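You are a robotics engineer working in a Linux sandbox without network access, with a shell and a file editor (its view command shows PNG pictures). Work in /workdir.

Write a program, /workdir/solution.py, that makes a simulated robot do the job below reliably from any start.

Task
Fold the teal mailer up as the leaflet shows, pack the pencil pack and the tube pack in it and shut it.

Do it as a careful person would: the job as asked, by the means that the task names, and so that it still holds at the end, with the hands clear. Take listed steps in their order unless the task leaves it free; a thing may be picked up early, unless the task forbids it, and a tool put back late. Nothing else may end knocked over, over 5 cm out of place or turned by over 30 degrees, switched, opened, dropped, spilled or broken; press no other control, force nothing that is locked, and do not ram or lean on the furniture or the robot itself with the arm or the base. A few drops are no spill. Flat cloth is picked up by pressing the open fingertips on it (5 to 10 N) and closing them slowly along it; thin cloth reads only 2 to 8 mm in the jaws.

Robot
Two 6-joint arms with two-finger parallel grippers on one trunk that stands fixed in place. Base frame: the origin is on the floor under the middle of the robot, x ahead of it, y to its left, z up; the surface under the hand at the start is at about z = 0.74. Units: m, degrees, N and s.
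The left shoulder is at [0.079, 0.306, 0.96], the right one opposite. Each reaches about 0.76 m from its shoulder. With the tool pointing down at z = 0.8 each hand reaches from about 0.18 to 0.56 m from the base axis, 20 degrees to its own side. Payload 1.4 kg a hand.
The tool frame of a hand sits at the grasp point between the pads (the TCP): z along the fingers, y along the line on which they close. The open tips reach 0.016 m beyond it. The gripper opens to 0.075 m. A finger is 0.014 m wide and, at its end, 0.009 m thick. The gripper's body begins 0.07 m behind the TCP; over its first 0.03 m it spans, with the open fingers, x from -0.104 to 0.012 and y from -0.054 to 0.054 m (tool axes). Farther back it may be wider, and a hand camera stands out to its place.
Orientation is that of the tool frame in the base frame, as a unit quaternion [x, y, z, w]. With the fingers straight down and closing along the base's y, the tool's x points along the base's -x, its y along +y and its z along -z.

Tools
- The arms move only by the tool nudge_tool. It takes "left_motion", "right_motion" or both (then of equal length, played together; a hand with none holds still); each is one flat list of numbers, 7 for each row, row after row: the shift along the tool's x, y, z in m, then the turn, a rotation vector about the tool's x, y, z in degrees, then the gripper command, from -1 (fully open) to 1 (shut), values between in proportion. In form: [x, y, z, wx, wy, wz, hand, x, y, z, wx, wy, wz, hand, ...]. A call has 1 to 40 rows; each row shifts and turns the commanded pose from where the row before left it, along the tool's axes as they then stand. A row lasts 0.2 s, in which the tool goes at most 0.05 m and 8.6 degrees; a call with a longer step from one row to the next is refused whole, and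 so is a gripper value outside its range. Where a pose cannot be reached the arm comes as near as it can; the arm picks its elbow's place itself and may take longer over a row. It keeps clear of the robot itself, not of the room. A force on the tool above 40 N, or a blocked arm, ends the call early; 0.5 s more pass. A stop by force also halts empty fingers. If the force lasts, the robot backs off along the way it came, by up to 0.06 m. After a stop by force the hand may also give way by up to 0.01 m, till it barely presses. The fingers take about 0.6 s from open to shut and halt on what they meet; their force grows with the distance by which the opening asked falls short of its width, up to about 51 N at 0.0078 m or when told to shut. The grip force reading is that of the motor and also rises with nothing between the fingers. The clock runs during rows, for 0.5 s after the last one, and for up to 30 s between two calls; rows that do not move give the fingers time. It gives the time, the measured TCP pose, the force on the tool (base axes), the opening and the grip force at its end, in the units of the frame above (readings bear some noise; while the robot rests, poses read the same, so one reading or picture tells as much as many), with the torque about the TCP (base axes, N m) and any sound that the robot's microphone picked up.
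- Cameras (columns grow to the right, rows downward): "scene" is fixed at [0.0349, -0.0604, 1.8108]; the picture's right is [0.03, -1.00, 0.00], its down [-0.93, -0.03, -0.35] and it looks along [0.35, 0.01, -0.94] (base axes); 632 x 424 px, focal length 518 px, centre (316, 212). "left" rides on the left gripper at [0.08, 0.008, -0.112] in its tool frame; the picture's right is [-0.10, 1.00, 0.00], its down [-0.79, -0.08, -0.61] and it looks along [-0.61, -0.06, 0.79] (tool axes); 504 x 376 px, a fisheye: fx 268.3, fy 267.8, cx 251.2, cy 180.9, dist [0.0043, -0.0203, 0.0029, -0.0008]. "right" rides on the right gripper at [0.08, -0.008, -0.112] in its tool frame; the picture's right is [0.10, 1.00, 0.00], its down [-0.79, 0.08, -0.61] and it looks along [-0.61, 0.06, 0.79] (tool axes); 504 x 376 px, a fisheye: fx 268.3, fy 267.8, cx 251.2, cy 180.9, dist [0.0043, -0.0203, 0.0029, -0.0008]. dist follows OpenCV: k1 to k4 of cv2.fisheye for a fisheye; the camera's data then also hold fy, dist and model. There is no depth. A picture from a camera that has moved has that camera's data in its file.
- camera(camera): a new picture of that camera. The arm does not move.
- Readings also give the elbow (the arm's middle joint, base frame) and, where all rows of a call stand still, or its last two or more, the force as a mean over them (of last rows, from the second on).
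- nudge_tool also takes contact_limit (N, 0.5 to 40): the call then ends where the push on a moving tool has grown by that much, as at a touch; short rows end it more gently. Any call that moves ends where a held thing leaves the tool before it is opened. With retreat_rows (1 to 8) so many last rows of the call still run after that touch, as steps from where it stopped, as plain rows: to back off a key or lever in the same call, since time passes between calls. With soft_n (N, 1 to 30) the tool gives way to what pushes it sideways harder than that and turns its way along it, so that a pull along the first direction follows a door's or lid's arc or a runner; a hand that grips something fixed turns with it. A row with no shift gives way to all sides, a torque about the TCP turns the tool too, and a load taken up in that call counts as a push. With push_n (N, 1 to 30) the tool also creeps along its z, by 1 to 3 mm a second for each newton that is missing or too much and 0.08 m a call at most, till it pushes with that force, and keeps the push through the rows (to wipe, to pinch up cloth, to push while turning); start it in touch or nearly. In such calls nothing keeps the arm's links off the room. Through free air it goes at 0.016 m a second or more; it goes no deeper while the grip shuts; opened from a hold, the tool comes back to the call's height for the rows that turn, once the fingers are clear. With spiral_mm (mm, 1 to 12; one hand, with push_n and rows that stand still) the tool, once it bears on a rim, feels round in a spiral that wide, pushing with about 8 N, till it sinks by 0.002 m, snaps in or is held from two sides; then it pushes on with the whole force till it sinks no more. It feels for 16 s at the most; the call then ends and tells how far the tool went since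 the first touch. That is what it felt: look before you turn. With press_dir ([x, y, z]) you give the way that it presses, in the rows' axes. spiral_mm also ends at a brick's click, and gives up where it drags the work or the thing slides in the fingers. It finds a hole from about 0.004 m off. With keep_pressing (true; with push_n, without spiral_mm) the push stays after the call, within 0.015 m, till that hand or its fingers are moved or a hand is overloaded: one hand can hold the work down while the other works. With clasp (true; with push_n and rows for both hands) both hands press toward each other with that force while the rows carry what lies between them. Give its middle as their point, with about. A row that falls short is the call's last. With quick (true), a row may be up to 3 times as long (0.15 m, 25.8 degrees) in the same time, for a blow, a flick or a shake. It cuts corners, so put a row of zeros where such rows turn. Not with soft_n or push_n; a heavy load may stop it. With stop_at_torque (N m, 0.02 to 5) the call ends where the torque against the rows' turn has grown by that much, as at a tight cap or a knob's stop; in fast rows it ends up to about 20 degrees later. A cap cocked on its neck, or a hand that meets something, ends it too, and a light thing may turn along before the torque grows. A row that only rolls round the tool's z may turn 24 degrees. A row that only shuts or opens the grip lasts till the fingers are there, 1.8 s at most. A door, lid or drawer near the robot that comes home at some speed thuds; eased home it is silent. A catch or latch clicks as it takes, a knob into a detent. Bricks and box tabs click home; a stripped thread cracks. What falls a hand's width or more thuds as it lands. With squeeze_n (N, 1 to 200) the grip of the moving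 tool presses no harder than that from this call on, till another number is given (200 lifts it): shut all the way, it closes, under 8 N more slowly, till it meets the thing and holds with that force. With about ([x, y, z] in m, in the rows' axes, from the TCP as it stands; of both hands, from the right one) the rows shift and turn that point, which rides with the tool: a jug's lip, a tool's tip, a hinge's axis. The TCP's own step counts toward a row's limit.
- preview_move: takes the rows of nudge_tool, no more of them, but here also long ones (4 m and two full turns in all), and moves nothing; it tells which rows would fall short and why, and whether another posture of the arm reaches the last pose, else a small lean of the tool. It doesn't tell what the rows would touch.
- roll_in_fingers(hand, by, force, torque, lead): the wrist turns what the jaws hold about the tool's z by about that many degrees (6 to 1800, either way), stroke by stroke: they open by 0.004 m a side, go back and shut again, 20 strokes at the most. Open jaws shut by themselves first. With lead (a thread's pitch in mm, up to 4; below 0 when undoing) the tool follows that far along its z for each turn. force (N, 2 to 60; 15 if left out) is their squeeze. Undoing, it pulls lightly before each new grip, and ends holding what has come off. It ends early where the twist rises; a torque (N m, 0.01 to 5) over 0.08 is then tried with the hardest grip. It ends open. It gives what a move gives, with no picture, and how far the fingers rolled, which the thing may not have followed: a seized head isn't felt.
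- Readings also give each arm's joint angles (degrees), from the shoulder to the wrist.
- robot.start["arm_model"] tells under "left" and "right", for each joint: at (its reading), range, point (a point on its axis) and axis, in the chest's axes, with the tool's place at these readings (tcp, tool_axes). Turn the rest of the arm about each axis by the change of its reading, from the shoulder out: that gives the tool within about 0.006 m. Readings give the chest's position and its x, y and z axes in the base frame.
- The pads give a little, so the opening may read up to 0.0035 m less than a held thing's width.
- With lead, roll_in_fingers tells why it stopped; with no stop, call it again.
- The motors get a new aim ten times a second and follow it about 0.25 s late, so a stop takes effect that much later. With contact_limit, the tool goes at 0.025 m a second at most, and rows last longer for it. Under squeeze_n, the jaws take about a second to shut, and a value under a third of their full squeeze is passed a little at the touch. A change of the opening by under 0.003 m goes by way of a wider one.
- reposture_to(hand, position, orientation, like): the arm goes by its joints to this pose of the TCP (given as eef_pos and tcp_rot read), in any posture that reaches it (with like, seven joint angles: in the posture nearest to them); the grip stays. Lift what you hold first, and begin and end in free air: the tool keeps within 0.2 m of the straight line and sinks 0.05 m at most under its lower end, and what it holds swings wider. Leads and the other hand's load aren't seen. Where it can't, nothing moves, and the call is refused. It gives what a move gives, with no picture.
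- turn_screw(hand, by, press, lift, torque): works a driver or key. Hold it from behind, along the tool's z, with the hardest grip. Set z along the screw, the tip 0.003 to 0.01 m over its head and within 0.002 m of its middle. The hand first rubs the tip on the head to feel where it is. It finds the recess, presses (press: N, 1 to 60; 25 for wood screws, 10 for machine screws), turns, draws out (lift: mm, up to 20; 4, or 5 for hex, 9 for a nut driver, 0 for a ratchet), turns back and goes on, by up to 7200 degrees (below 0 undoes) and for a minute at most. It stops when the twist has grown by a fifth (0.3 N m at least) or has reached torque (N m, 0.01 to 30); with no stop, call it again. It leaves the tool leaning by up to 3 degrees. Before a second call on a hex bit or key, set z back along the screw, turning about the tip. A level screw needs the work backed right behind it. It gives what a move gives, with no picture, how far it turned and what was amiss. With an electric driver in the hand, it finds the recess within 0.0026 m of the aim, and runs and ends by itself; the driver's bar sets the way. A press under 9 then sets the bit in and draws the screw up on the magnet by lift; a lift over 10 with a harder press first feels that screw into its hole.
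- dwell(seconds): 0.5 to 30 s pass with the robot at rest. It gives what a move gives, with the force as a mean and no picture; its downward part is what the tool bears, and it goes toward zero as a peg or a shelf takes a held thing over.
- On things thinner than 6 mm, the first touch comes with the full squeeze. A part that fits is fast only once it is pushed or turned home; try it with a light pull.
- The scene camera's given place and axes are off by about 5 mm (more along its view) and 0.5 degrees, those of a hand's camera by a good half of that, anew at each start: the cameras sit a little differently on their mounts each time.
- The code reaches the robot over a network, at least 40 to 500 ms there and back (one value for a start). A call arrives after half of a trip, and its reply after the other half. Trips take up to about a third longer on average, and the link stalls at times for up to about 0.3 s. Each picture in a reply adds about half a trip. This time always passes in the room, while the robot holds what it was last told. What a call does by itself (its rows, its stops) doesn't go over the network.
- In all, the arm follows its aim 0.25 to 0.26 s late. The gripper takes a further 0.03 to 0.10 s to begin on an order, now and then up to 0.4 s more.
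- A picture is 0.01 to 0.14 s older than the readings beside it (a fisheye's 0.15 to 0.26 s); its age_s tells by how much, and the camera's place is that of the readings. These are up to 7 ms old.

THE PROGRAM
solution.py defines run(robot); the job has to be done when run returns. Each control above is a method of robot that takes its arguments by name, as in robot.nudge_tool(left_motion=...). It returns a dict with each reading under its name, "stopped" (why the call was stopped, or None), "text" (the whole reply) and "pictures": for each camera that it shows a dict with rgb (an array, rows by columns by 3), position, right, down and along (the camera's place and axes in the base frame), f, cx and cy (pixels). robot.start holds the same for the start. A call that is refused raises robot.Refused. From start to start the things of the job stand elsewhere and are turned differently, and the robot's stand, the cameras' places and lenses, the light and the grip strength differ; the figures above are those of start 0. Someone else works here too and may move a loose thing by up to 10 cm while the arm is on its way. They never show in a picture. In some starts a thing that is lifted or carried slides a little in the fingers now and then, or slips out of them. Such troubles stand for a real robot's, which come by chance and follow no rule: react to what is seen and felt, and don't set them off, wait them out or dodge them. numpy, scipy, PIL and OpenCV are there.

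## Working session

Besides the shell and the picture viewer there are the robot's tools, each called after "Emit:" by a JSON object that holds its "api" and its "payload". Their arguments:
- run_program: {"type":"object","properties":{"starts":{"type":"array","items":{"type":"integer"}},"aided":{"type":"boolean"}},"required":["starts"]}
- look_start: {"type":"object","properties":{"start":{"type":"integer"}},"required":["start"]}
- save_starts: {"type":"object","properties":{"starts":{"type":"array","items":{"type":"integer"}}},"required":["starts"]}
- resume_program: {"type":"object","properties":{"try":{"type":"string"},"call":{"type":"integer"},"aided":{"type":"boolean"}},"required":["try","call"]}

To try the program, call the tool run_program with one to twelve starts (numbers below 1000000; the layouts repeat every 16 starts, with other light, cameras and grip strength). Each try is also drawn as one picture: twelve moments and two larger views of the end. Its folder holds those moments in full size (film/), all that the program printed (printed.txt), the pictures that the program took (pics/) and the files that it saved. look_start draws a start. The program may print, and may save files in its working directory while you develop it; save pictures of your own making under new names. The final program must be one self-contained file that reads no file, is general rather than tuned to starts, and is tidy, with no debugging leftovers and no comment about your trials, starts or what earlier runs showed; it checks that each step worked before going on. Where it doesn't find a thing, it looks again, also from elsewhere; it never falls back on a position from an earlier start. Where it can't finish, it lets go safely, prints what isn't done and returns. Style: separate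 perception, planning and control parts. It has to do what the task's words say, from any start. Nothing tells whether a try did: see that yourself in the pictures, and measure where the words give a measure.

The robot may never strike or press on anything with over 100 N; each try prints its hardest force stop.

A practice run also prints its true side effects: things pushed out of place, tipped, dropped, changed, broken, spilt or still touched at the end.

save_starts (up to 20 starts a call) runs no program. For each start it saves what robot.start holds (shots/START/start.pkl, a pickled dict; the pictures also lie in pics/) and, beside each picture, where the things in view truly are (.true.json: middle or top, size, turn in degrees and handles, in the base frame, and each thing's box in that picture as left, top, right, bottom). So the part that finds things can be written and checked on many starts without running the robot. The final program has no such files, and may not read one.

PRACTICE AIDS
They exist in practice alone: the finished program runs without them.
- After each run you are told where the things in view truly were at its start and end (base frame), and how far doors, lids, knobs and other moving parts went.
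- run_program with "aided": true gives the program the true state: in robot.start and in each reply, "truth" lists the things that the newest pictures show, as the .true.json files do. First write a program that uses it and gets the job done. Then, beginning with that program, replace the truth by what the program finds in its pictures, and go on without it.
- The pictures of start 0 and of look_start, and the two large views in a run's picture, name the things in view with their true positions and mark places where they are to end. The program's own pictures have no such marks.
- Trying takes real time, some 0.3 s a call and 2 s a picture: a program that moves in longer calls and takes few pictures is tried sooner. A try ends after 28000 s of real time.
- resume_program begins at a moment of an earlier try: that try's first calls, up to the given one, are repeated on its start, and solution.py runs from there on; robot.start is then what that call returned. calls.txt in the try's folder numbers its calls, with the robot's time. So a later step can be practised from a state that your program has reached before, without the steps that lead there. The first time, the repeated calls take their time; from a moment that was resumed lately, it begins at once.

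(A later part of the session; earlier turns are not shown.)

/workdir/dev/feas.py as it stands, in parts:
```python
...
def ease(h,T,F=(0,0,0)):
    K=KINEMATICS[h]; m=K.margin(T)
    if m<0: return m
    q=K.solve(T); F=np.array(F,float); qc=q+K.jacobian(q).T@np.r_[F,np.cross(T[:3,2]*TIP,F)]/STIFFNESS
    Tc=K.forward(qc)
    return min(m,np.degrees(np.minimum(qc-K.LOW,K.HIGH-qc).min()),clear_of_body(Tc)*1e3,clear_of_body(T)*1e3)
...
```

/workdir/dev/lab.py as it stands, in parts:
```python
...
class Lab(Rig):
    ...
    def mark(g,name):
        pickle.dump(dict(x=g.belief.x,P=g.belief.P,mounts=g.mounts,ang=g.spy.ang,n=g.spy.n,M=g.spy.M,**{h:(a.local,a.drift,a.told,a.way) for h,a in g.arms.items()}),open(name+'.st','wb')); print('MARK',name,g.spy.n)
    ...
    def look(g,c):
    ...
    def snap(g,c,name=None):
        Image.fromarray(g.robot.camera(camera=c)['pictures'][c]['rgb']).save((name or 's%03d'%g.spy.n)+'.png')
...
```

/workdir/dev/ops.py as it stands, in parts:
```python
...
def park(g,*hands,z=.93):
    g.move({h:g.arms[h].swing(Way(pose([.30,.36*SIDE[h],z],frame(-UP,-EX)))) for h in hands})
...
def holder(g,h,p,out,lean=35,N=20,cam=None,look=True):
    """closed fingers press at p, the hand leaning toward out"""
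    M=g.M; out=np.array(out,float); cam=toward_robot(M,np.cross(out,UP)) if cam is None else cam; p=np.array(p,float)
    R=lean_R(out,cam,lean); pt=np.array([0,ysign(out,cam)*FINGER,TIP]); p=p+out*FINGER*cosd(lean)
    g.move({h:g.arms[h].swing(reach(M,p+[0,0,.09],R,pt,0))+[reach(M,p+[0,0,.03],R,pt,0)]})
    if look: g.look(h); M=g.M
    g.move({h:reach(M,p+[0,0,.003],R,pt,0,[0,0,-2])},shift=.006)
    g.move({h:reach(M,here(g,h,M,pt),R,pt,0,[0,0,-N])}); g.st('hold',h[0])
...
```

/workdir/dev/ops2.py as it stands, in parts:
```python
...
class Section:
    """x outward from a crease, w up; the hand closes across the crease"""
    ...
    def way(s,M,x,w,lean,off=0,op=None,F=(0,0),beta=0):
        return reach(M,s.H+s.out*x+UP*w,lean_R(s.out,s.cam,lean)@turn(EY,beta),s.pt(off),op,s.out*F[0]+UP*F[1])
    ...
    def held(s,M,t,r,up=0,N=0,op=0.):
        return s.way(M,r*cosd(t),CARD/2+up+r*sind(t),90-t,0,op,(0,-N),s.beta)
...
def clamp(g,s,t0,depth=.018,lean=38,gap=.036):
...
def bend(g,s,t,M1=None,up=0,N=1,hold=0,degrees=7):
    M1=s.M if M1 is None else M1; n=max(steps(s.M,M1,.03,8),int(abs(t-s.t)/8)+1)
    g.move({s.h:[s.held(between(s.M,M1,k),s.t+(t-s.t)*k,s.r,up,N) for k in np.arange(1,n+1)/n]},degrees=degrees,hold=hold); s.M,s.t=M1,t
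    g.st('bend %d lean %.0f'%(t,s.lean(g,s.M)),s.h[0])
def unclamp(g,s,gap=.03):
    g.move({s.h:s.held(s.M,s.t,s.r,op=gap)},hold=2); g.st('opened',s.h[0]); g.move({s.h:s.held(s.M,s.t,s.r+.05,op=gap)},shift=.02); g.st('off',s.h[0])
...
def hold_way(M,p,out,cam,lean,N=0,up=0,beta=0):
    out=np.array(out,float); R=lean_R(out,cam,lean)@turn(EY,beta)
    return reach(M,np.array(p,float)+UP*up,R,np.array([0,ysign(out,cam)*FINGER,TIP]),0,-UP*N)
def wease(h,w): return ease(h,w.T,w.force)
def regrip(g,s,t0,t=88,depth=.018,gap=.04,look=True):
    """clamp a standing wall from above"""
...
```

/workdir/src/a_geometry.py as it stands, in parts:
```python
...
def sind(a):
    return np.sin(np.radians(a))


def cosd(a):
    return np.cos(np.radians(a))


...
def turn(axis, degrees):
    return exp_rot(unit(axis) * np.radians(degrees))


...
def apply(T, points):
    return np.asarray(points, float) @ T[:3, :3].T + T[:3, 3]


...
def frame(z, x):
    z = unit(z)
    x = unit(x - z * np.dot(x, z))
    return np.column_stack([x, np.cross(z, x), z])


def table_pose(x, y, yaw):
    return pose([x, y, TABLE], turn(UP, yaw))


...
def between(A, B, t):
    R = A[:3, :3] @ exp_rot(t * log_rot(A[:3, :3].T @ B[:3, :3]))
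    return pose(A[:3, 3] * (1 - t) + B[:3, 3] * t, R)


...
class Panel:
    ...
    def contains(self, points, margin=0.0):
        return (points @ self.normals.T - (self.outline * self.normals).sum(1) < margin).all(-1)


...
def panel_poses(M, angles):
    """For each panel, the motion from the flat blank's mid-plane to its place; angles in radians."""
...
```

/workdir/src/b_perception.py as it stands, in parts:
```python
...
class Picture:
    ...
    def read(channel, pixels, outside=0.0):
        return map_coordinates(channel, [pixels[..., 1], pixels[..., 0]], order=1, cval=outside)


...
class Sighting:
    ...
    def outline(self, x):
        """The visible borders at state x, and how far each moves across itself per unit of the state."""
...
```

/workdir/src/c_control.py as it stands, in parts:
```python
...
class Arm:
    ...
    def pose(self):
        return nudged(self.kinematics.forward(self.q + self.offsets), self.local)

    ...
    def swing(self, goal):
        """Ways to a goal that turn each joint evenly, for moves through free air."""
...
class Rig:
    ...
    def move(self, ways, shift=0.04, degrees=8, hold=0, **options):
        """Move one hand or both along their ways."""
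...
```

View /tmp/m.png

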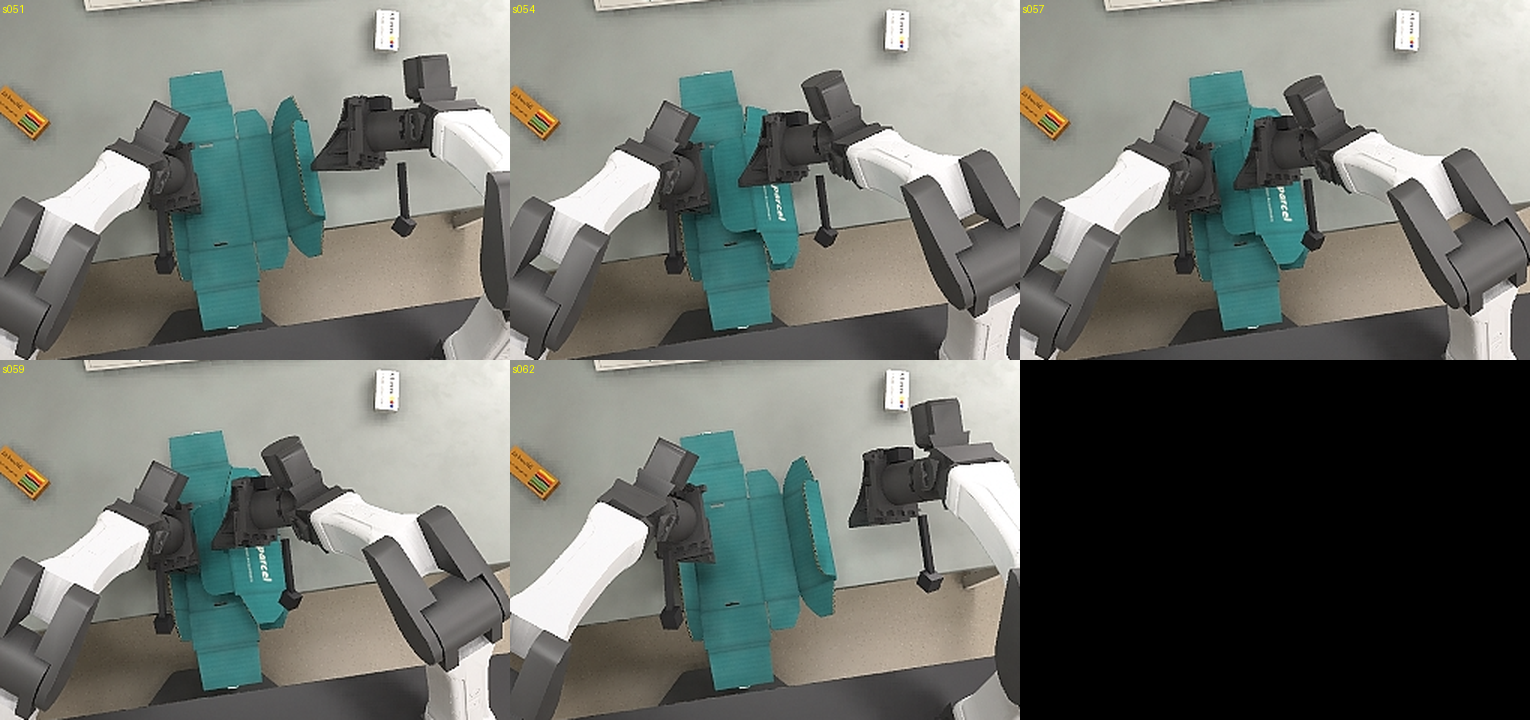

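View /workdir/runs/045_start11/film.png

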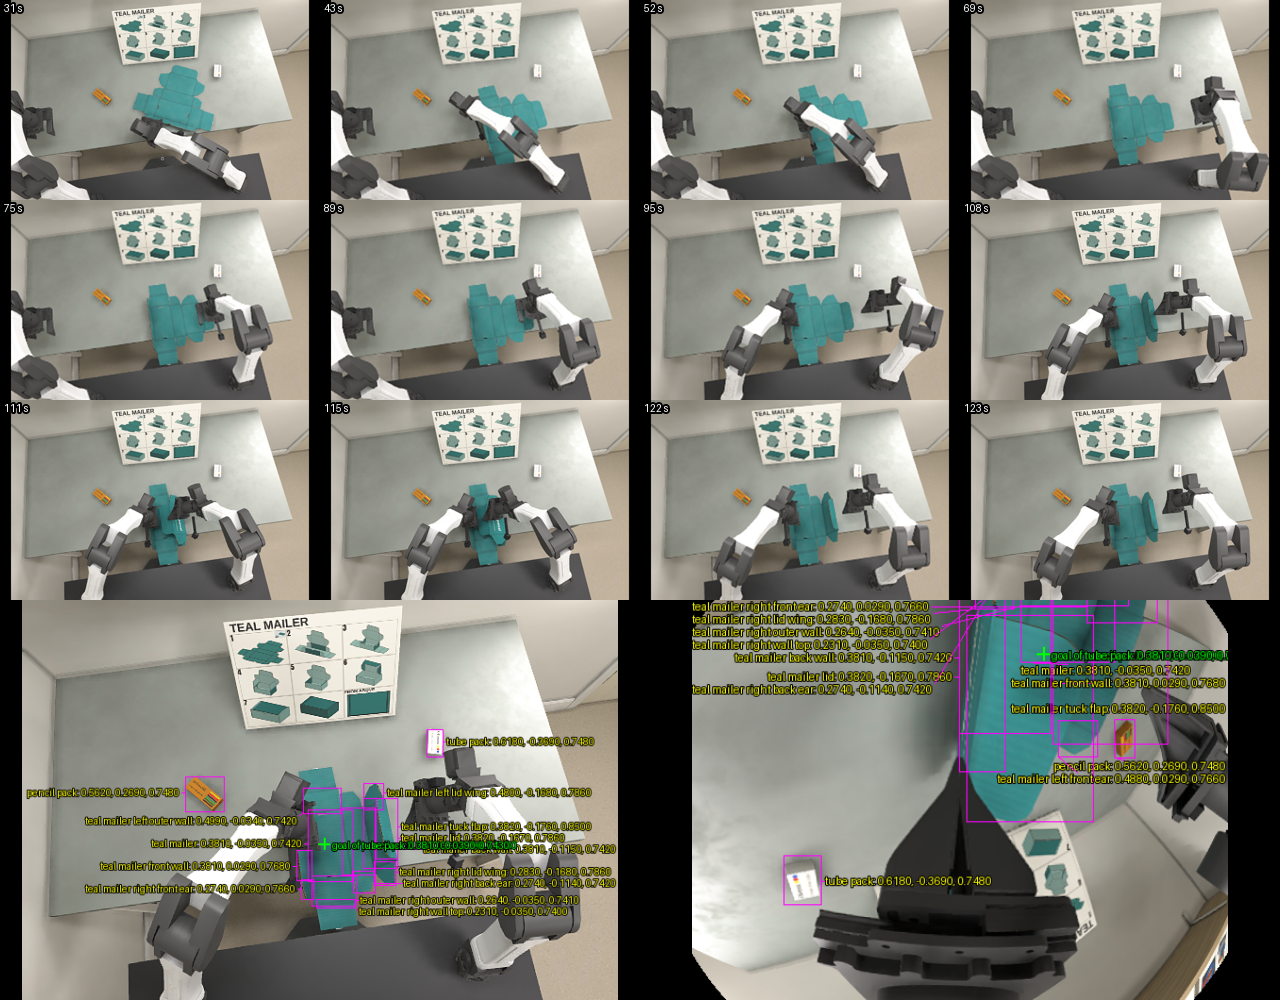

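```bash
cd /workdir
cat >> dev/ops2.py <<'EOF'
def chain(s,M,th,phi,psi,d,op=0.,T=0,N=0):
    """s: back section. wall at th, lid at phi, tuck at psi (absolute); tip d beyond the tuck crease"""
    D=lambda a:np.array([cosd(a),sind(a)])
    p=WALL*D(th)+.0995*D(phi)+d*D(psi)
    return s.way(M,p[0],p[1]+CARD/2,90-psi,0,op,T*D(phi)-[0,N],s.beta)
EOF
cat > solution.py <<'EOF'
import sys; sys.path.insert(0,'/workdir/dev')
from ops2 import *
def paths(s,M):
    pull=[chain(s,M,t,t,max(57,t),.033,T=4) for t in (5,15,30,45,60,70,80)]+[chain(s,M,t,t,max(48,t),.033,T=2) for t in (65,52,42)]
    deep=[chain(s,M,42,44,46,.033,op=.04),chain(s,M,42,44,44,-.024,op=.04)]
    fold=[chain(s,M,t,44+(t-42)*.2,44+(t-42)*.2,-.024,N=max(0,(t-100)/12)) for t in range(50,156,15)]
    back=[chain(s,M,t,44+(t-88)*.33,44+(t-88)*.33,-.024) for t in (140,125,110,98,88)]
    return pull,deep,fold,back
def plan(M):
    def sc(sg,a,b):
        s=Section('back','right',sg,a,b); t=Section('tuck','right',sg,a,b)
        return min(wease('right',w) for w in sum(paths(s,M),[])+[t.way(M,.07,.006,38,.026,beta=b),t.way(M,.07,.07,38,.026,beta=b),chain(s,M,88,44,44,.07)])
    ss=max((sc(sg,a,b),sg,a,b) for sg in (1,-1) for a in (0,) for b in (-10,0,10))
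    print(ss); return Section('back','right',*ss[1:]),Section('tuck','right',*ss[1:])
def job(g):
    M=g.M; s,t=plan(M)
    H=lambda N,up,p=[.02,-.020,.003]: hold_way(M,p,-EY,EX,28,N,up,0)
    g.move({'left':g.arms['left'].swing(H(0,.10))+[H(0,.04)]}); g.look('left'); M=g.M
    g.move({'left':H(1,.002)},shift=.008); g.move({'left':H(20,0)}); g.st('hold','l')
    clamp(g,t,g.spy.ang['tuck']); g.mark('held'); M=g.M
    pull,deep,fold,back=paths(s,M)
    g.move({'right':pull[:4]}); g.st('45','r'); g.move({'right':pull[4:7]}); g.st('80','r'); g.move({'right':pull[7:]}); g.st('42','r')
    g.move({'right':deep[0]},hold=2); g.st('open','r'); g.move({'right':deep[1]},shift=.015); g.st('in','r'); g.move({'right':chain(s,M,42,44,44,-.024)},hold=3); g.st('deep','r'); g.snap('right'); g.mark('deep')
    for k in (0,2,4,6): g.move({'right':fold[k:k+2]},shift=.015); g.st('fold','r')
    g.snap('scene')
    g.move({'right':back},shift=.015); g.st('back','r')
    g.move({'right':chain(s,M,88,44,44,-.024,op=.05)},hold=2); g.st('open','r'); g.move({'right':chain(s,M,88,44,44,.07,op=.05)},shift=.02); g.st('out','r')
    g.move({'left':[H(0,0),H(0,.03),H(0,.1)]},shift=.02); g.st('up'); park(g,'left','right'); g.look('scene'); g.mark('walls')
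def run(robot): lab(robot,job,'/workdir/runs/044_start11/tuck.st')
if __name__=='__main__': plan(table_pose(.381,-.034,-180))
EOF
python3 solution.py
```

```text
(31.185936218324194, 1, 0, -10)
```

Emit:
{"api": "resume_program", "payload": {"try": "044_start11", "call": 41, "aided": true}}

```text
start 11: the program ran to its end; ended at 139 s after 26 calls; force stops 0; side effects: none; picture: runs/046_start11/film.png
truly, at the start (base frame, m): teal mailer middle [0.42, -0.096, 0.741], turned -115.0 degrees; pencil pack middle [0.562, 0.269, 0.748], turned -137.0 degrees; teal mailer inside top [0.424, -0.098, 0.743], turned -115.0 degrees; tube pack middle [0.618, -0.369, 0.748], turned 166.0 degrees; teal mailer right inner wall middle [0.343, -0.26, 0.741], turned to -0.0 degrees (shut 90.0, open 0.0); teal mailer right wall top middle [0.356, -0.232, 0.741], turned to -0.0 degrees (shut 90.0, open 0.0); teal mailer right outer wall middle [0.37, -0.202, 0.741], turned to -0.0 degrees (shut 90.0, open 0.0); teal mailer right back ear middle [0.446, -0.227, 0.741], turned to 0.0 degrees (shut 90.0, open 0.0); teal mailer right front ear middle [0.303, -0.159, 0.741], turned to -0.0 degrees (shut 90.0, open 0.0); teal mailer right lid wing middle [0.523, -0.253, 0.741], turned to 0.0 degrees (shut 90.0, open 0.0)
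truly, at the end (base frame, m): teal mailer middle [0.381, -0.037, 0.741], turned 180.0 degrees; pencil pack middle [0.562, 0.269, 0.748], turned -137.0 degrees; teal mailer inside top [0.381, -0.041, 0.743], turned 180.0 degrees; tube pack middle [0.618, -0.369, 0.748], turned 166.0 degrees; teal mailer tuck flap middle [0.381, -0.212, 0.869], turned to 12.0 degrees (shut 90.0, open 0.0); teal mailer right lid wing middle [0.283, -0.152, 0.823], turned to 1.2 degrees (shut 90.0, open 0.0); teal mailer lid middle [0.381, -0.153, 0.823], turned to -32.4 degrees (shut 90.0, open 0.0); teal mailer left lid wing middle [0.479, -0.153, 0.823], turned to 0.2 degrees (shut 90.0, open 0.0); teal mailer right back ear middle [0.274, -0.099, 0.767], turned to -0.9 degrees (shut 90.0, open 0.0); teal mailer back wall middle [0.381, -0.1, 0.768], turned to 66.5 degrees (shut 90.0, open 0.0); teal mailer left back ear middle [0.488, -0.1, 0.767], turned to -0.9 degrees (shut 90.0, open 0.0); teal mailer right front ear middle [0.274, 0.027, 0.767], turned to -2.1 degrees (shut 90.0, open 0.0); teal mailer right outer wall middle [0.264, -0.036, 0.741], turned to -1.4 degrees (shut 90.0, open 0.0); teal mailer front wall middle [0.381, 0.026, 0.768], turned to 66.8 degrees (shut 90.0, open 0.0); teal mailer right wall top middle [0.231, -0.036, 0.74], turned to -0.0 degrees (shut 90.0, open 0.0); teal mailer right inner wall middle [0.2, -0.036, 0.739], turned to -0.0 degrees (shut 90.0, open 0.0)
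truly, parts that move: teal mailer right inner wall turns from 90 (shut) to 0 (open) degrees: -0 at the start, -0 to -0 on the way, -0 at the end; teal mailer right wall top turns from 90 (shut) to 0 (open) degrees: -0 at the start, -0 to -0 on the way, -0 at the end; teal mailer right outer wall turns from 90 (shut) to 0 (open) degrees: -0 at the start, -1.5 to -0 on the way, -1.4 at the end; teal mailer right back ear turns from 90 (shut) to 0 (open) degrees: 0 at the start, -10.8 to 0.6 on the way, -0.9 at the end; teal mailer right front ear turns from 90 (shut) to 0 (open) degrees: -0 at the start, -2.1 to -0 on the way, -2.1 at the end; teal mailer right lid wing turns from 90 (shut) to 0 (open) degrees: 0 at the start, 0 to 1.3 on the way, 1.2 at the end; teal mailer tuck flap turns from 90 (shut) to 0 (open) degrees: 31.6 at the start, -0.6 to 57.8 on the way, 12 at the end; teal mailer lid turns from 90 (shut) to 0 (open) degrees: -0 at the start, -72.8 to 9.1 on the way, -32.4 at the end
(31.157623457588805, 1, 0, -10)
   look left 208 0.73 local [2 0 -0] [-0.   0.3 -0.1]
45 hold t99 [382 -34 180] front=69 front ear+=-2 front ear-=-2 tuck=32 |L[26 -35 -7] e[5 -13 -10] F[-3 -1 22] w0 g33
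   look right 205 0.77 local [1 4 1] [ 0.2 -0.2  0.2]
48 under t106 [382 -34 180] front=68 front ear+=-2 front ear-=-2 tuck=32 |R[1 249 5] e[1 -1 -1] F[-1 0 -0] w36 g0
49 clamped t108 [382 -34 180] front=68 front ear+=-2 front ear-=-2 lid=3 tuck=58 |R[1 222 33] e[1 -3 2] F[-1 2 1] w2 g46
MARK held 49
50 45 t110 [381 -35 180]tilt6 back=26 front=74 front ear+=-2 front ear-=-2 lid=9 tuck=17 |R[-1 186 137] e[0 6 -3] F[-0 -1 -4] w2 g46
51 80 t112 [381 -35 179]tilt4 back=64 front=71 front ear+=-2 front ear-=-2 lid=9 tuck=6 |R[-1 94 190] e[1 10 1] F[1 3 -1] w2 g46
52 42 t114 [381 -36 180]tilt2 back=37 front=69 front ear+=-2 front ear-=-2 tuck=9 |R[-1 192 127] e[0 3 -4] F[1 -1 -1] w2 g47
53 open t115 [381 -36 180] back=32 front=67 front ear+=-2 front ear-=-2 lid=2 tuck=22 |R[2 188 128] e[3 1 -5] F[2 -1 -0] w40 g0
54 in t117 [381 -36 180] back=34 front=67 front ear+=-2 front ear-=-2 lid=2 tuck=23 |R[1 146 89] e[2 -1 -3] F[1 1 0] w40 g0
55 deep t119 [381 -36 180] back=39 front=67 front ear+=-2 front ear-=-2 lid=4 |R[1 145 89] e[2 -2 -4] F[-1 2 2] w2 g52
MARK deep 56
57 fold t120 [381 -36 179] back=49 front=67 front ear+=-2 front ear-=-2 lid=2 |R[-1 130 104] e[2 6 -7] F[2 3 -2] w2 g51
58 fold t122 [381 -36 179] back=64 front=67 front ear+=-2 front ear-=-2 lid=-4 |R[-1 107 119] e[2 19 -2] F[-1 8 5] w2 g52
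59 fold t123 [381 -36 179] back=105 front=67 front ear+=-2 front ear-=-2 lid=-42 |R[-0 63 123] e[2 10 8] F[7 5 10] w2 g51
60 fold t125 [381 -36 180] back=140 back ear+=-10 front=67 front ear+=-2 front ear-=-2 lid=-73 |R[0 30 105] e[1 3 10] F[6 4 11] w2 g51
62 back t128 [381 -36 180] back=85 front=67 front ear+=-2 front ear-=-2 lid=-41 |R[-0 106 110] e[1 0 -1] F[1 1 2] w2 g52
63 open t130 [381 -36 180] back=80 front=67 front ear+=-2 front ear-=-2 lid=-39 tuck=11 |R[0 107 110] e[1 1 -2] F[-1 1 1] w50 g0
64 out t131 [381 -36 180] back=67 front=67 front ear+=-2 front ear-=-2 lid=-32 tuck=12 |R[-0 172 177] e[1 -1 -0] F[0 -0 -1] w50 g0
65 up t134 [381 -37 180] back=66 front=67 front ear+=-2 front ear-=-2 lid=-32 tuck=12 |L[19 -26 99] e[-0 -3 -4] F[0 -0 -2] w0 g33 |R[-1 171 177] e[0 -1 -0] F[-0 -1 -1] w50 g0
   look scene 411 0.93 local [0 0 0] [0. 0. 0.]
MARK walls 67
```

```bash
cd /workdir
python3 - <<'EOF'
s=open('/workdir/solution.py').read()
s=s[:s.index('def job')]+'''def job(g):
    M=g.M; s,t=plan(M); H=lambda N,up,p=[.02,-.020,.003]: hold_way(M,p,-EY,EX,28,N,up,0)
    P=lambda th,F,op=0.,d=-.024: chain(s,M,th,44+(th-42)*.22,44+(th-42)*.22,d,op,T=-F)
    g.move({'right':[P(t,0) for t in (55,70,85,100)]+[P(115,2),P(130,4),P(142,5)]},shift=.015); g.st('fold','r')
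    for th,F in ((150,8),(158,12),(165,16),(170,22),(172,28)):
        g.move({'right':P(th,F)},hold=2); g.st('push %d'%F,'r')
    g.snap('scene')
    g.move({'right':[P(160,10),P(145,4),P(130,0),P(115,0),P(100,0),P(92,0)]},shift=.015); g.st('back','r')
    g.move({'right':P(92,0,.07)},hold=2); g.st('open','r'); g.move({'right':P(92,0,.07,.07)},shift=.02); g.st('out','r')
    g.move({'left':[H(0,0),H(0,.03),H(0,.1)]},shift=.02); g.st('up'); park(g,'left','right'); g.look('scene'); g.mark('walls')
def run(robot): lab(robot,job,'/workdir/runs/046_start11/deep.st')
'''
open('/workdir/solution.py','w').write(s)
EOF
```

```text
(no output)
```

Emit:
{"api": "resume_program", "payload": {"try": "046_start11", "call": 56, "aided": true}}

```text
start 11: the program ran to its end; ended at 144 s after 13 calls; force stops 0; side effects: none; picture: runs/047_start11/film.png
truly, at the start (base frame, m): teal mailer middle [0.42, -0.096, 0.741], turned -115.0 degrees; pencil pack middle [0.562, 0.269, 0.748], turned -137.0 degrees; teal mailer inside top [0.424, -0.098, 0.743], turned -115.0 degrees; tube pack middle [0.618, -0.369, 0.748], turned 166.0 degrees; teal mailer right inner wall middle [0.343, -0.26, 0.741], turned to -0.0 degrees (shut 90.0, open 0.0); teal mailer right wall top middle [0.356, -0.232, 0.741], turned to -0.0 degrees (shut 90.0, open 0.0); teal mailer right outer wall middle [0.37, -0.202, 0.741], turned to -0.0 degrees (shut 90.0, open 0.0); teal mailer right back ear middle [0.446, -0.227, 0.741], turned to 0.0 degrees (shut 90.0, open 0.0); teal mailer right front ear middle [0.303, -0.159, 0.741], turned to -0.0 degrees (shut 90.0, open 0.0); teal mailer right lid wing middle [0.523, -0.253, 0.741], turned to 0.0 degrees (shut 90.0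, open 0.0)
truly, at the end (base frame, m): teal mailer middle [0.381, -0.038, 0.741], turned 180.0 degrees; pencil pack middle [0.562, 0.269, 0.748], turned -137.0 degrees; teal mailer inside top [0.381, -0.042, 0.743], turned 180.0 degrees; tube pack middle [0.618, -0.369, 0.748], turned 166.0 degrees; teal mailer tuck flap middle [0.38, -0.173, 0.893], turned to 11.0 degrees (shut 90.0, open 0.0); teal mailer right lid wing middle [0.283, -0.125, 0.836], turned to 1.2 degrees (shut 90.0, open 0.0); teal mailer lid middle [0.381, -0.125, 0.836], turned to -42.2 degrees (shut 90.0, open 0.0); teal mailer right back ear middle [0.279, -0.105, 0.769], turned to -42.6 degrees (shut 90.0, open 0.0); teal mailer left lid wing middle [0.479, -0.126, 0.836], turned to 0.2 degrees (shut 90.0, open 0.0); teal mailer back wall middle [0.381, -0.09, 0.771], turned to 88.5 degrees (shut 90.0, open 0.0); teal mailer left back ear middle [0.482, -0.106, 0.769], turned to -42.6 degrees (shut 90.0, open 0.0); teal mailer right front ear middle [0.274, 0.026, 0.766], turned to -2.0 degrees (shut 90.0, open 0.0); teal mailer right outer wall middle [0.264, -0.037, 0.741], turned to -1.4 degrees (shut 90.0, open 0.0); teal mailer front wall middle [0.382, 0.025, 0.768], turned to 66.4 degrees (shut 90.0, open 0.0); teal mailer right wall top middle [0.231, -0.037, 0.74], turned to -0.0 degrees (shut 90.0, open 0.0); teal mailer right inner wall middle [0.2, -0.037, 0.739], turned to -0.0 degrees (shut 90.0, open 0.0)
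truly, parts that move: teal mailer right inner wall turns from 90 (shut) to 0 (open) degrees: -0 at the start, -0 to -0 on the way, -0 at the end; teal mailer right wall top turns from 90 (shut) to 0 (open) degrees: -0 at the start, -0 to -0 on the way, -0 at the end; teal mailer right outer wall turns from 90 (shut) to 0 (open) degrees: -0 at the start, -1.5 to -0 on the way, -1.4 at the end; teal mailer right back ear turns from 90 (shut) to 0 (open) degrees: 0 at the start, -78.9 to 0.6 on the way, -42.6 at the end; teal mailer right front ear turns from 90 (shut) to 0 (open) degrees: -0 at the start, -2.1 to -0 on the way, -2 at the end; teal mailer right lid wing turns from 90 (shut) to 0 (open) degrees: 0 at the start, 0 to 1.3 on the way, 1.2 at the end; teal mailer tuck flap turns from 90 (shut) to 0 (open) degrees: 31.6 at the start, -0.1 to 57.6 on the way, 11 at the end; teal mailer lid turns from 90 (shut) to 0 (open) degrees: -0 at the start, -90 to 8.7 on the way, -42.2 at the end
(31.225270419552036, 1, 0, -10)
57 fold t122 [381 -37 179] back=135 front=66 front ear+=-2 front ear-=-2 lid=-68 |R[0 35 110] e[1 -2 4] F[4 4 7] w2 g50
58 push 8 t124 [381 -37 179] back=140 back ear+=-11 front=66 front ear+=-2 front ear-=-2 lid=-72 |R[0 29 106] e[1 -1 5] F[4 4 10] w2 g51
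59 push 12 t125 [381 -37 179] back=147 back ear+=-28 back ear-=-28 front=66 front ear+=-2 front ear-=-2 lid=-77 |R[1 22 100] e[1 -2 6] F[5 4 14] w2 g50
60 push 16 t126 [381 -37 179] back=160 back ear+=-72 back ear-=-72 front=66 front ear+=-2 front ear-=-2 lid=-88 |R[1 16 89] e[2 -4 1] F[4 4 16] w2 g52
61 push 22 t128 [381 -37 179] back=162 back ear+=-79 back ear-=-79 front=66 front ear+=-2 front ear-=-2 lid=-90 |R[1 14 87] e[2 -3 3] F[2 7 26] w2 g51
62 push 28 t129 [381 -37 179] back=162 back ear+=-79 back ear-=-79 front=66 front ear+=-2 front ear-=-2 lid=-90 |R[3 14 82] e[4 -2 1] F[2 10 31] w2 g51
64 back t133 [381 -37 179] back=90 back ear+=-43 back ear-=-79* front=66 front ear+=-2 front ear-=-2 lid=-35 |R[-2 91 120] e[-0 -2 -1] F[-1 -1 -0] w2 g51
65 open t135 [381 -37 179] back=89 back ear+=-43 back ear-=-79* front=66 front ear+=-2 front ear-=-2 lid=-42 tuck=11 |R[-2 92 121] e[-0 -1 -1] F[-1 -0 0] w70 g0
66 out t136 [381 -37 179] back=89 back ear+=-43 back ear-=-43 front=66 front ear+=-2 front ear-=-2 lid=-42 tuck=11 |R[-1 146 198] e[1 -0 -0] F[1 -1 -1] w70 g0
67 up t140 [381 -38 180] back=88 back ear+=-43 back ear-=-43 front=66 front ear+=-2 front ear-=-2 lid=-42 tuck=11 |L[20 -23 101] e[-0 -2 -2] F[-1 -0 -2] w0 g34 |R[1 145 199] e[1 -0 0] F[0 0 -1] w70 g0
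   look scene 390 0.90 local [0 0 0] [0. 0. 0.]
MARK walls 69
```

```bash
cd /workdir
cat > dev/clear.py <<'EOF'
from ops2 import *
from scipy.spatial import ConvexHull
def box(x,y,z): return np.array([[a,b,c] for a in x for b in y for c in z],float)
TIPB=box((-7,7),(0,8),(-12,16))
FING=np.array([[7,0,8],[7,7,8],[-13,0,8],[-13,5,8],[7,28,-57],[7,0,-57],[0,28,-72],[0,0,-72],[-42,0,-20],[-42,10,-20],[-100,0,-52],[-100,22,-57]],float)
BODY=[box((-104,12),(-54,54),(-70,-100)),box((-85,0),(-40,40),(-100,-200)),box((0,85),(-10,10),(-105,-122)),box((72,114),(-24,24),(-98,-145))]
EQ={id(s):ConvexHull(s*MM).equations for s in [TIPB,FING]+BODY}
def _samples():
    out=[]
    for p in PANELS:
        lo,hi=p.outline.min(0),p.outline.max(0); G=np.array([[u,v,0] for u in np.arange(lo[0],hi[0],.012) for v in np.arange(lo[1],hi[1],.012)]); G=G[p.contains(G)]
        E=np.concatenate([np.linspace(a,b,max(2,int(np.linalg.norm(b-a)/.004))) for a,b in zip(p.outline,np.roll(p.outline,-1,0))])
        out.append(np.vstack([G,E]))
    return out
SAMP=_samples()
def cloud(ang):
    a=np.radians([ang.get(p.name,0) for p in PANELS[1:]]); P=panel_poses(pose(),a)
    return np.vstack([apply(T,S) for T,S in zip(P,SAMP)]),np.concatenate([[k]*len(S) for k,S in enumerate(SAMP)])
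def gaps(T,op,C):
    """T tool pose in box frame -> dict part: (mm clearance, panel)"""
    pts,idx=C; L=(pts-T[:3,3])@T[:3,:3]; F=L.copy(); F[:,1]=abs(F[:,1])-op/2; res={}
    for name,solids,X in (('tip',[TIPB],F),('finger',[FING],F),('body',BODY[:2],L),('cam',BODY[2:],L)):
        d=np.min([(X@EQ[id(s)][:,:3].T+EQ[id(s)][:,3]).max(1) for s in solids],0)*1e3-1.5; k=d.argmin(); who=PANELS[idx[k]].name; v=d[k]
        V=np.vstack(solids)*MM
        if X is F: V=np.vstack([(V+[0,op/2,0])*[1,s,1] for s in (1,-1)])
        low=apply(T,V)[:,2].min()*1e3
        res[name]=(v,who) if v<low else (low,'table')
    return res
def show(r): return ' '.join('%s %.0f(%s)'%(k,*v) for k,v in r.items())
def aim(lu,lv,roll):
    """hand leaning by lu toward +u and lv toward +v; the camera points to azimuth roll (from +u)"""
    L=np.hypot(lu,lv)+1e-9
    return turn(np.cross(UP,[lu/L,lv/L,0]) if L>1e-6 else EX,L)@frame(-UP,np.array([cosd(roll),sind(roll),0]))
def tip_corners(op=0.): return np.array([[x,y*(op/2+FINGER),TIP] for x in (-.007,.007) for y in (1,-1)])
def against(p,n,R,low):
    """closed tip beside the plane through p with normal n, centred on p, lowest corner at height low"""
    c=(tip_corners()-[0,0,TIP])@R.T; q=np.array(p,float); q[2]=low-c[:,2].min(); q=q-n*((q-p)@n)-n*(c@n).min()
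    return q
EOF
cat > /tmp/e1.py <<'EOF'
import sys; sys.path.insert(0,'/workdir/dev')
from clear import *
from scipy.optimize import minimize
Ms=[table_pose(.40,0,-90)]
def key(wall,al,R,r=.031,low=.010,back=0):
    sv=1 if wall=='back' else -1
    d=np.array([cosd(al),-sv*sind(al),0]); n=np.array([sind(al),sv*cosd(al),0])
    p=np.array([.085,sv*.0515,low])+d*r+n*(CARD/2+back)
    q=against(p,n,R,low); return pose(q-R[:,2]*TIP,R)
base={'front':90,'back':88,'lid':-42,'tuck':11,'back ear+':-40,'back ear-':-40}
for wall,als in (('back',(-40,0,45,90,130,165)),('front',(0,45,90,130,165))):
  if wall=='front': base['back ear+']=90
  for al in als:
    C=cloud({**base,wall+' ear+':al}); res=[]
    for roll in range(-180,61,30):
        best=(-99,)
        for lu in range(-10,56,10):
            for lv in range(-40,41,10):
                T=key(wall,al,aim(lu,lv,roll)); m=min(ease('right',M@T) for M in Ms)
                if m<10: continue
                g=gaps(T,0,C); sc=min(g['finger'][0]*4+2,g['body'][0],g['cam'][0],m,18)-abs(lv)*.02-abs(lu-25)*.02
                if sc>best[0]: best=(sc,lu,lv)
        res.append('%d:'%roll+('%.0f(%d,%d)'%best if len(best)>1 else '-'))
    print(wall,al,' '.join(res))
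EOF
time python3 /tmp/e1.py
```

```text
back -40 -180:-12(40,-20) -150:-8(40,-40) -120:-15(50,-40) -90:-16(50,-40) -60:-21(50,-20) -30:-25(40,-40) 0:-14(40,-40) 30:-11(50,-40) 60:-
back 0 -180:4(30,20) -150:9(30,20) -120:4(40,10) -90:5(50,10) -60:4(50,10) -30:6(50,20) 0:-14(20,-40) 30:-14(20,-40) 60:-
back 45 -180:14(30,10) -150:7(30,-10) -120:14(40,-10) -90:16(50,-10) -60:11(50,-10) -30:9(40,-10) 0:1(50,0) 30:-16(-10,-30) 60:-
back 90 -180:10(30,-10) -150:18(20,-20) -120:17(30,-20) -90:17(40,-20) -60:17(40,-20) -30:0(40,-20) 0:1(50,0) 30:10(50,-10) 60:-39(-10,-20)
back 130 -180:2(30,0) -150:13(10,-20) -120:14(40,-30) -90:17(30,-30) -60:2(40,-30) -30:-0(40,-30) 0:6(40,-20) 30:18(30,-10) 60:-38(-10,-20)
back 165 -180:-9(40,0) -150:6(0,-20) -120:6(40,-40) -90:-4(30,-40) -60:0(20,-40) -30:3(20,-30) 0:11(0,-20) 30:13(20,-10) 60:-30(0,-20)
front 0 -180:1(40,-10) -150:17(0,-40) -120:-0(-10,-40) -90:-15(50,-30) -60:-0(30,-40) -30:17(20,-40) 0:17(20,-30) 30:17(-10,-20) 60:16(-10,-20)
front 45 -180:16(30,0) -150:18(30,0) -120:18(30,-10) -90:17(40,-30) -60:2(40,-30) -30:2(30,-40) 0:16(30,-40) 30:18(30,-10) 60:11(0,-30)
front 90 -180:16(30,10) -150:18(30,0) -120:18(30,-20) -90:18(30,-10) -60:18(40,-10) -30:6(50,0) 0:1(50,0) 30:8(50,-10) 60:-40(-10,0)
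front 130 -180:12(30,10) -150:13(30,0) -120:15(40,-20) -90:15(50,-20) -60:9(40,-20) -30:17(40,0) 0:5(40,20) 30:-8(50,10) 60:-31(50,-30)
front 165 -180:9(30,20) -150:14(30,10) -120:1(50,-10) -90:2(10,0) -60:-3(40,0) -30:9(40,10) 0:14(40,10) 30:1(20,30) 60:-25(-10,-30)
real	0m12.526s
user	0m12.386s
sys	0m0.207s
```

```bash
cd /workdir; cat >> dev/clear.py <<'EOF'
def mirror(T,s):
    if s>0: return T
    A=np.diag([-1,1,1,1.]); return A@T@np.diag([1,-1,1,1.])
def ear_key(wall,al,r,lu,lv,roll,low=10,s=1):
    sv=1 if wall=='back' else -1; R=aim(lu,lv,roll)
    d=np.array([cosd(al),-sv*sind(al),0]); n=np.array([sind(al),sv*cosd(al),0])
    q=against(np.array([.085,sv*.0515,low*MM])+d*r*MM+n*CARD/2,n,R,low*MM); return mirror(pose(q-R[:,2]*TIP,R),s)
EARS={'back':[(-45,75,45,0,-115,60),(-50,70,45,0,-115,12),(-58,42,45,0,-115),(-20,36,42,8,-115),(20,32,40,0,-115),(60,31,38,-12,-115),(100,31,32,-22,-115),(135,31,28,-28,-115),(160,31,25,-32,-115)],
      'front':[(-25,50,35,-25,-140,70),(-25,40,35,-25,-140),(20,32,35,-20,-140),(60,31,35,-10,-140),(100,31,32,0,-140),(135,31,30,5,-140),(160,31,30,15,-140)]}
EOF
cat > solution.py <<'EOF'
import sys; sys.path.insert(0,'/workdir/dev')
from clear import *
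MC=table_pose(.40,0,-90)
H=lambda M,N,up: hold_way(M,[-.045,0,.003],-EX,-EY,35,N,up)
def job(g):
    s=Section('front','right',-1,-.03,0); regrip(g,s,g.spy.ang['front'],depth=.022)
    bend(g,s,92,MC,up=.002,N=0); unclamp(g,s); park(g,'right'); M=g.M
    g.move({'left':g.arms['left'].swing(H(M,0,.11))+[H(M,0,.05)]}); g.look('left'); M=g.M
    g.move({'left':H(M,1,.002)},shift=.008); g.move({'left':H(M,16,0)}); g.st('hold','l'); g.mark('canon')
    for wall in ('back','front'):
        K=EARS[wall]; W=lambda k: Way(M@ear_key(wall,*k),0)
        g.move({'right':g.arms['right'].swing(W(K[0]))}); g.look('right'); M=g.M
        for k in K[1:]: g.move({'right':W(k)},shift=.012); g.st('%s %d'%(wall,k[0]),'r',('back','front','lid','wing'))
        g.snap('scene'); k=K[-2]
        g.move({'right':[W(k),W(K[-3]),W((70,45,*K[-3][2:])),W((70,60,*K[-3][2:5],70))]},shift=.015); g.st('off','r')
    g.mark('ears')
def run(robot): lab(robot,job,'/workdir/runs/047_start11/walls.st')
if __name__=='__main__':
    base={'front':80,'back':88,'lid':-42,'tuck':11,'back ear+':-43,'back ear-':-43}
    print(wease('left',H(MC,16,0)),wease('left',H(MC,0,.11)))
    s=Section('front','right',-1,-.03,0); print([round(ease('right',s.held(between(table_pose(.381,-.038,180),MC,k/6),92,r).T)) for k in range(7) for r in (.036,.09)])
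    for wall in EARS:
        for k in EARS[wall]:
            base[wall+' ear+']=max(base.get(wall+' ear+',0),k[0]); T=ear_key(wall,*k); print(wall,k,'%.0f'%ease('right',MC@T),show(gaps(T,0,cloud(base))))
        base[wall+' ear+']=88
EOF
python3 solution.py
```

```text
55.93231660394091 50.459867354665384
[36, 27, 36, 26, 36, 26, 36, 26, 36, 27, 37, 27, 37, 27]
back (-45, 75, 45, 0, -115, 60) 35 tip 16(wing+) finger 14(wing+) body 55(wing+) cam 83(wing+)
back (-50, 70, 45, 0, -115, 12) 41 tip 12(table) finger 17(back ear+) body 14(table) cam 43(wing+)
back (-58, 42, 45, 0, -115) 43 tip -2(back ear+) finger -3(back ear+) body -2(wing+) cam 37(wing+)
back (-20, 36, 42, 8, -115) 35 tip -1(back ear+) finger -1(back ear+) body 5(wing+) cam 43(wing+)
back (20, 32, 40, 0, -115) 48 tip 0(back ear+) finger 1(back ear+) body 13(wing+) cam 52(wing+)
back (60, 31, 38, -12, -115) 53 tip 3(back ear+) finger 3(back ear+) body 18(wing+) cam 57(wing+)
back (100, 31, 32, -22, -115) 49 tip 1(back ear+) finger 5(back ear+) body 20(wing+) cam 43(front ear+)
back (135, 31, 28, -28, -115) 46 tip 3(back ear+) finger 6(wing+) body 22(wing+) cam 26(front ear+)
back (160, 31, 25, -32, -115) 47 tip 3(back ear+) finger -2(back) body 19(front ear+) cam 22(front ear+)
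front (-25, 50, 35, -25, -140, 70) 18 tip 31(front ear+) finger 39(front ear+) body 86(table) cam 142(inner+)
front (-25, 40, 35, -25, -140) 18 tip 10(front ear+) finger 9(front ear+) body 26(table) cam 91(inner+)
front (20, 32, 35, -20, -140) 29 tip -1(front ear+) finger 1(front ear+) body 26(table) cam 81(inner+)
front (60, 31, 35, -10, -140) 45 tip 2(front ear+) finger 4(front ear+) body 24(table) cam 71(inner+)
front (100, 31, 32, 0, -140) 52 tip 4(front ear+) finger 4(front ear+) body 23(wing+) cam 66(wing+)
front (135, 31, 30, 5, -140) 50 tip 3(front ear+) finger 5(back ear+) body 9(wing+) cam 53(wing+)
front (160, 31, 30, 15, -140) 49 tip 4(front ear+) finger -2(back ear+) body 1(wing+) cam 46(wing+)
```

Emit:
{"api": "resume_program", "payload": {"try": "047_start11", "call": 69, "aided": true}}

```text
start 11: the program ran to its end; ended at 148 s after 2 calls; force stops 0; side effects: mailer flap is still touched; picture: runs/048_start11/film.png
truly, at the start (base frame, m): teal mailer middle [0.42, -0.096, 0.741], turned -115.0 degrees; pencil pack middle [0.562, 0.269, 0.748], turned -137.0 degrees; teal mailer inside top [0.424, -0.098, 0.743], turned -115.0 degrees; tube pack middle [0.618, -0.369, 0.748], turned 166.0 degrees; teal mailer right inner wall middle [0.343, -0.26, 0.741], turned to -0.0 degrees (shut 90.0, open 0.0); teal mailer right wall top middle [0.356, -0.232, 0.741], turned to -0.0 degrees (shut 90.0, open 0.0); teal mailer right outer wall middle [0.37, -0.202, 0.741], turned to -0.0 degrees (shut 90.0, open 0.0); teal mailer right back ear middle [0.446, -0.227, 0.741], turned to 0.0 degrees (shut 90.0, open 0.0); teal mailer right front ear middle [0.303, -0.159, 0.741], turned to -0.0 degrees (shut 90.0, open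 0.0); teal mailer right lid wing middle [0.523, -0.253, 0.741], turned to 0.0 degrees (shut 90.0, open 0.0)
truly, at the end (base frame, m): teal mailer middle [0.36, 0.28, 0.756], turned 177.0 degrees; pencil pack middle [0.57, 0.327, 0.748], turned -178.0 degrees; teal mailer inside top [0.36, 0.276, 0.757], turned 177.0 degrees; tube pack middle [0.618, -0.369, 0.748], turned 166.0 degrees; teal mailer tuck flap middle [0.348, 0.084, 0.821], turned to 13.3 degrees (shut 90.0, open 0.0); teal mailer lid middle [0.352, 0.157, 0.804], turned to -56.4 degrees (shut 90.0, open 0.0); teal mailer right front ear middle [0.253, 0.34, 0.791], turned to -2.0 degrees (shut 90.0, open 0.0); teal mailer front wall middle [0.36, 0.335, 0.797], turned to 66.4 degrees (shut 90.0, open 0.0); teal mailer left lid wing middle [0.45, 0.152, 0.809], turned to 0.2 degrees (shut 90.0, open 0.0); teal mailer right lid wing middle [0.254, 0.161, 0.8], turned to 1.2 degrees (shut 90.0, open 0.0); teal mailer back wall middle [0.356, 0.218, 0.77], turned to 79.3 degrees (shut 90.0, open 0.0); teal mailer right outer wall middle [0.243, 0.285, 0.75], turned to -1.4 degrees (shut 90.0, open 0.0); teal mailer left back ear middle [0.458, 0.201, 0.767], turned to -41.2 degrees (shut 90.0, open 0.0); teal mailer right back ear middle [0.255, 0.209, 0.758], turned to -42.6 degrees (shut 90.0, open 0.0); teal mailer left front ear middle [0.468, 0.331, 0.801], turned to -2.1 degrees (shut 90.0, open 0.0); teal mailer right wall top middle [0.21, 0.287, 0.748], turned to -0.0 degrees (shut 90.0, open 0.0)
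truly, parts that move: teal mailer right inner wall turns from 90 (shut) to 0 (open) degrees: -0 at the start, -0 to -0 on the way, -0 at the end; teal mailer right wall top turns from 90 (shut) to 0 (open) degrees: -0 at the start, -0 to -0 on the way, -0 at the end; teal mailer right outer wall turns from 90 (shut) to 0 (open) degrees: -0 at the start, -1.5 to -0 on the way, -1.4 at the end; teal mailer right back ear turns from 90 (shut) to 0 (open) degrees: 0 at the start, -78.9 to 0.6 on the way, -42.6 at the end; teal mailer right front ear turns from 90 (shut) to 0 (open) degrees: -0 at the start, -2.1 to -0 on the way, -2 at the end; teal mailer right lid wing turns from 90 (shut) to 0 (open) degrees: 0 at the start, 0 to 1.2 on the way, 1.2 at the end; teal mailer tuck flap turns from 90 (shut) to 0 (open) degrees: 0.5 at the start, -0.1 to 13.3 on the way, 13.3 at the end; teal mailer lid turns from 90 (shut) to 0 (open) degrees: 3.5 at the start, -90.1 to 3.5 on the way, -56.4 at the end
   look right 115 0.00 local [0 0 0] [0. 0. 0.]
SETBACK the right hand cannot reach [0.346 0.11  0.819]
71 end t148 [360 280 177]tilt14 back=79 back ear+=-43 back ear-=-41 front=66 front ear+=-2 front ear-=-2 lid=-56 tuck=13 |L[66 -78 174] e[2 -1 0] F[-1 -1 0] w0 g34 |R[-1 253 70] e[2 0 -2] F[0 -1 1] w40 g0
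```

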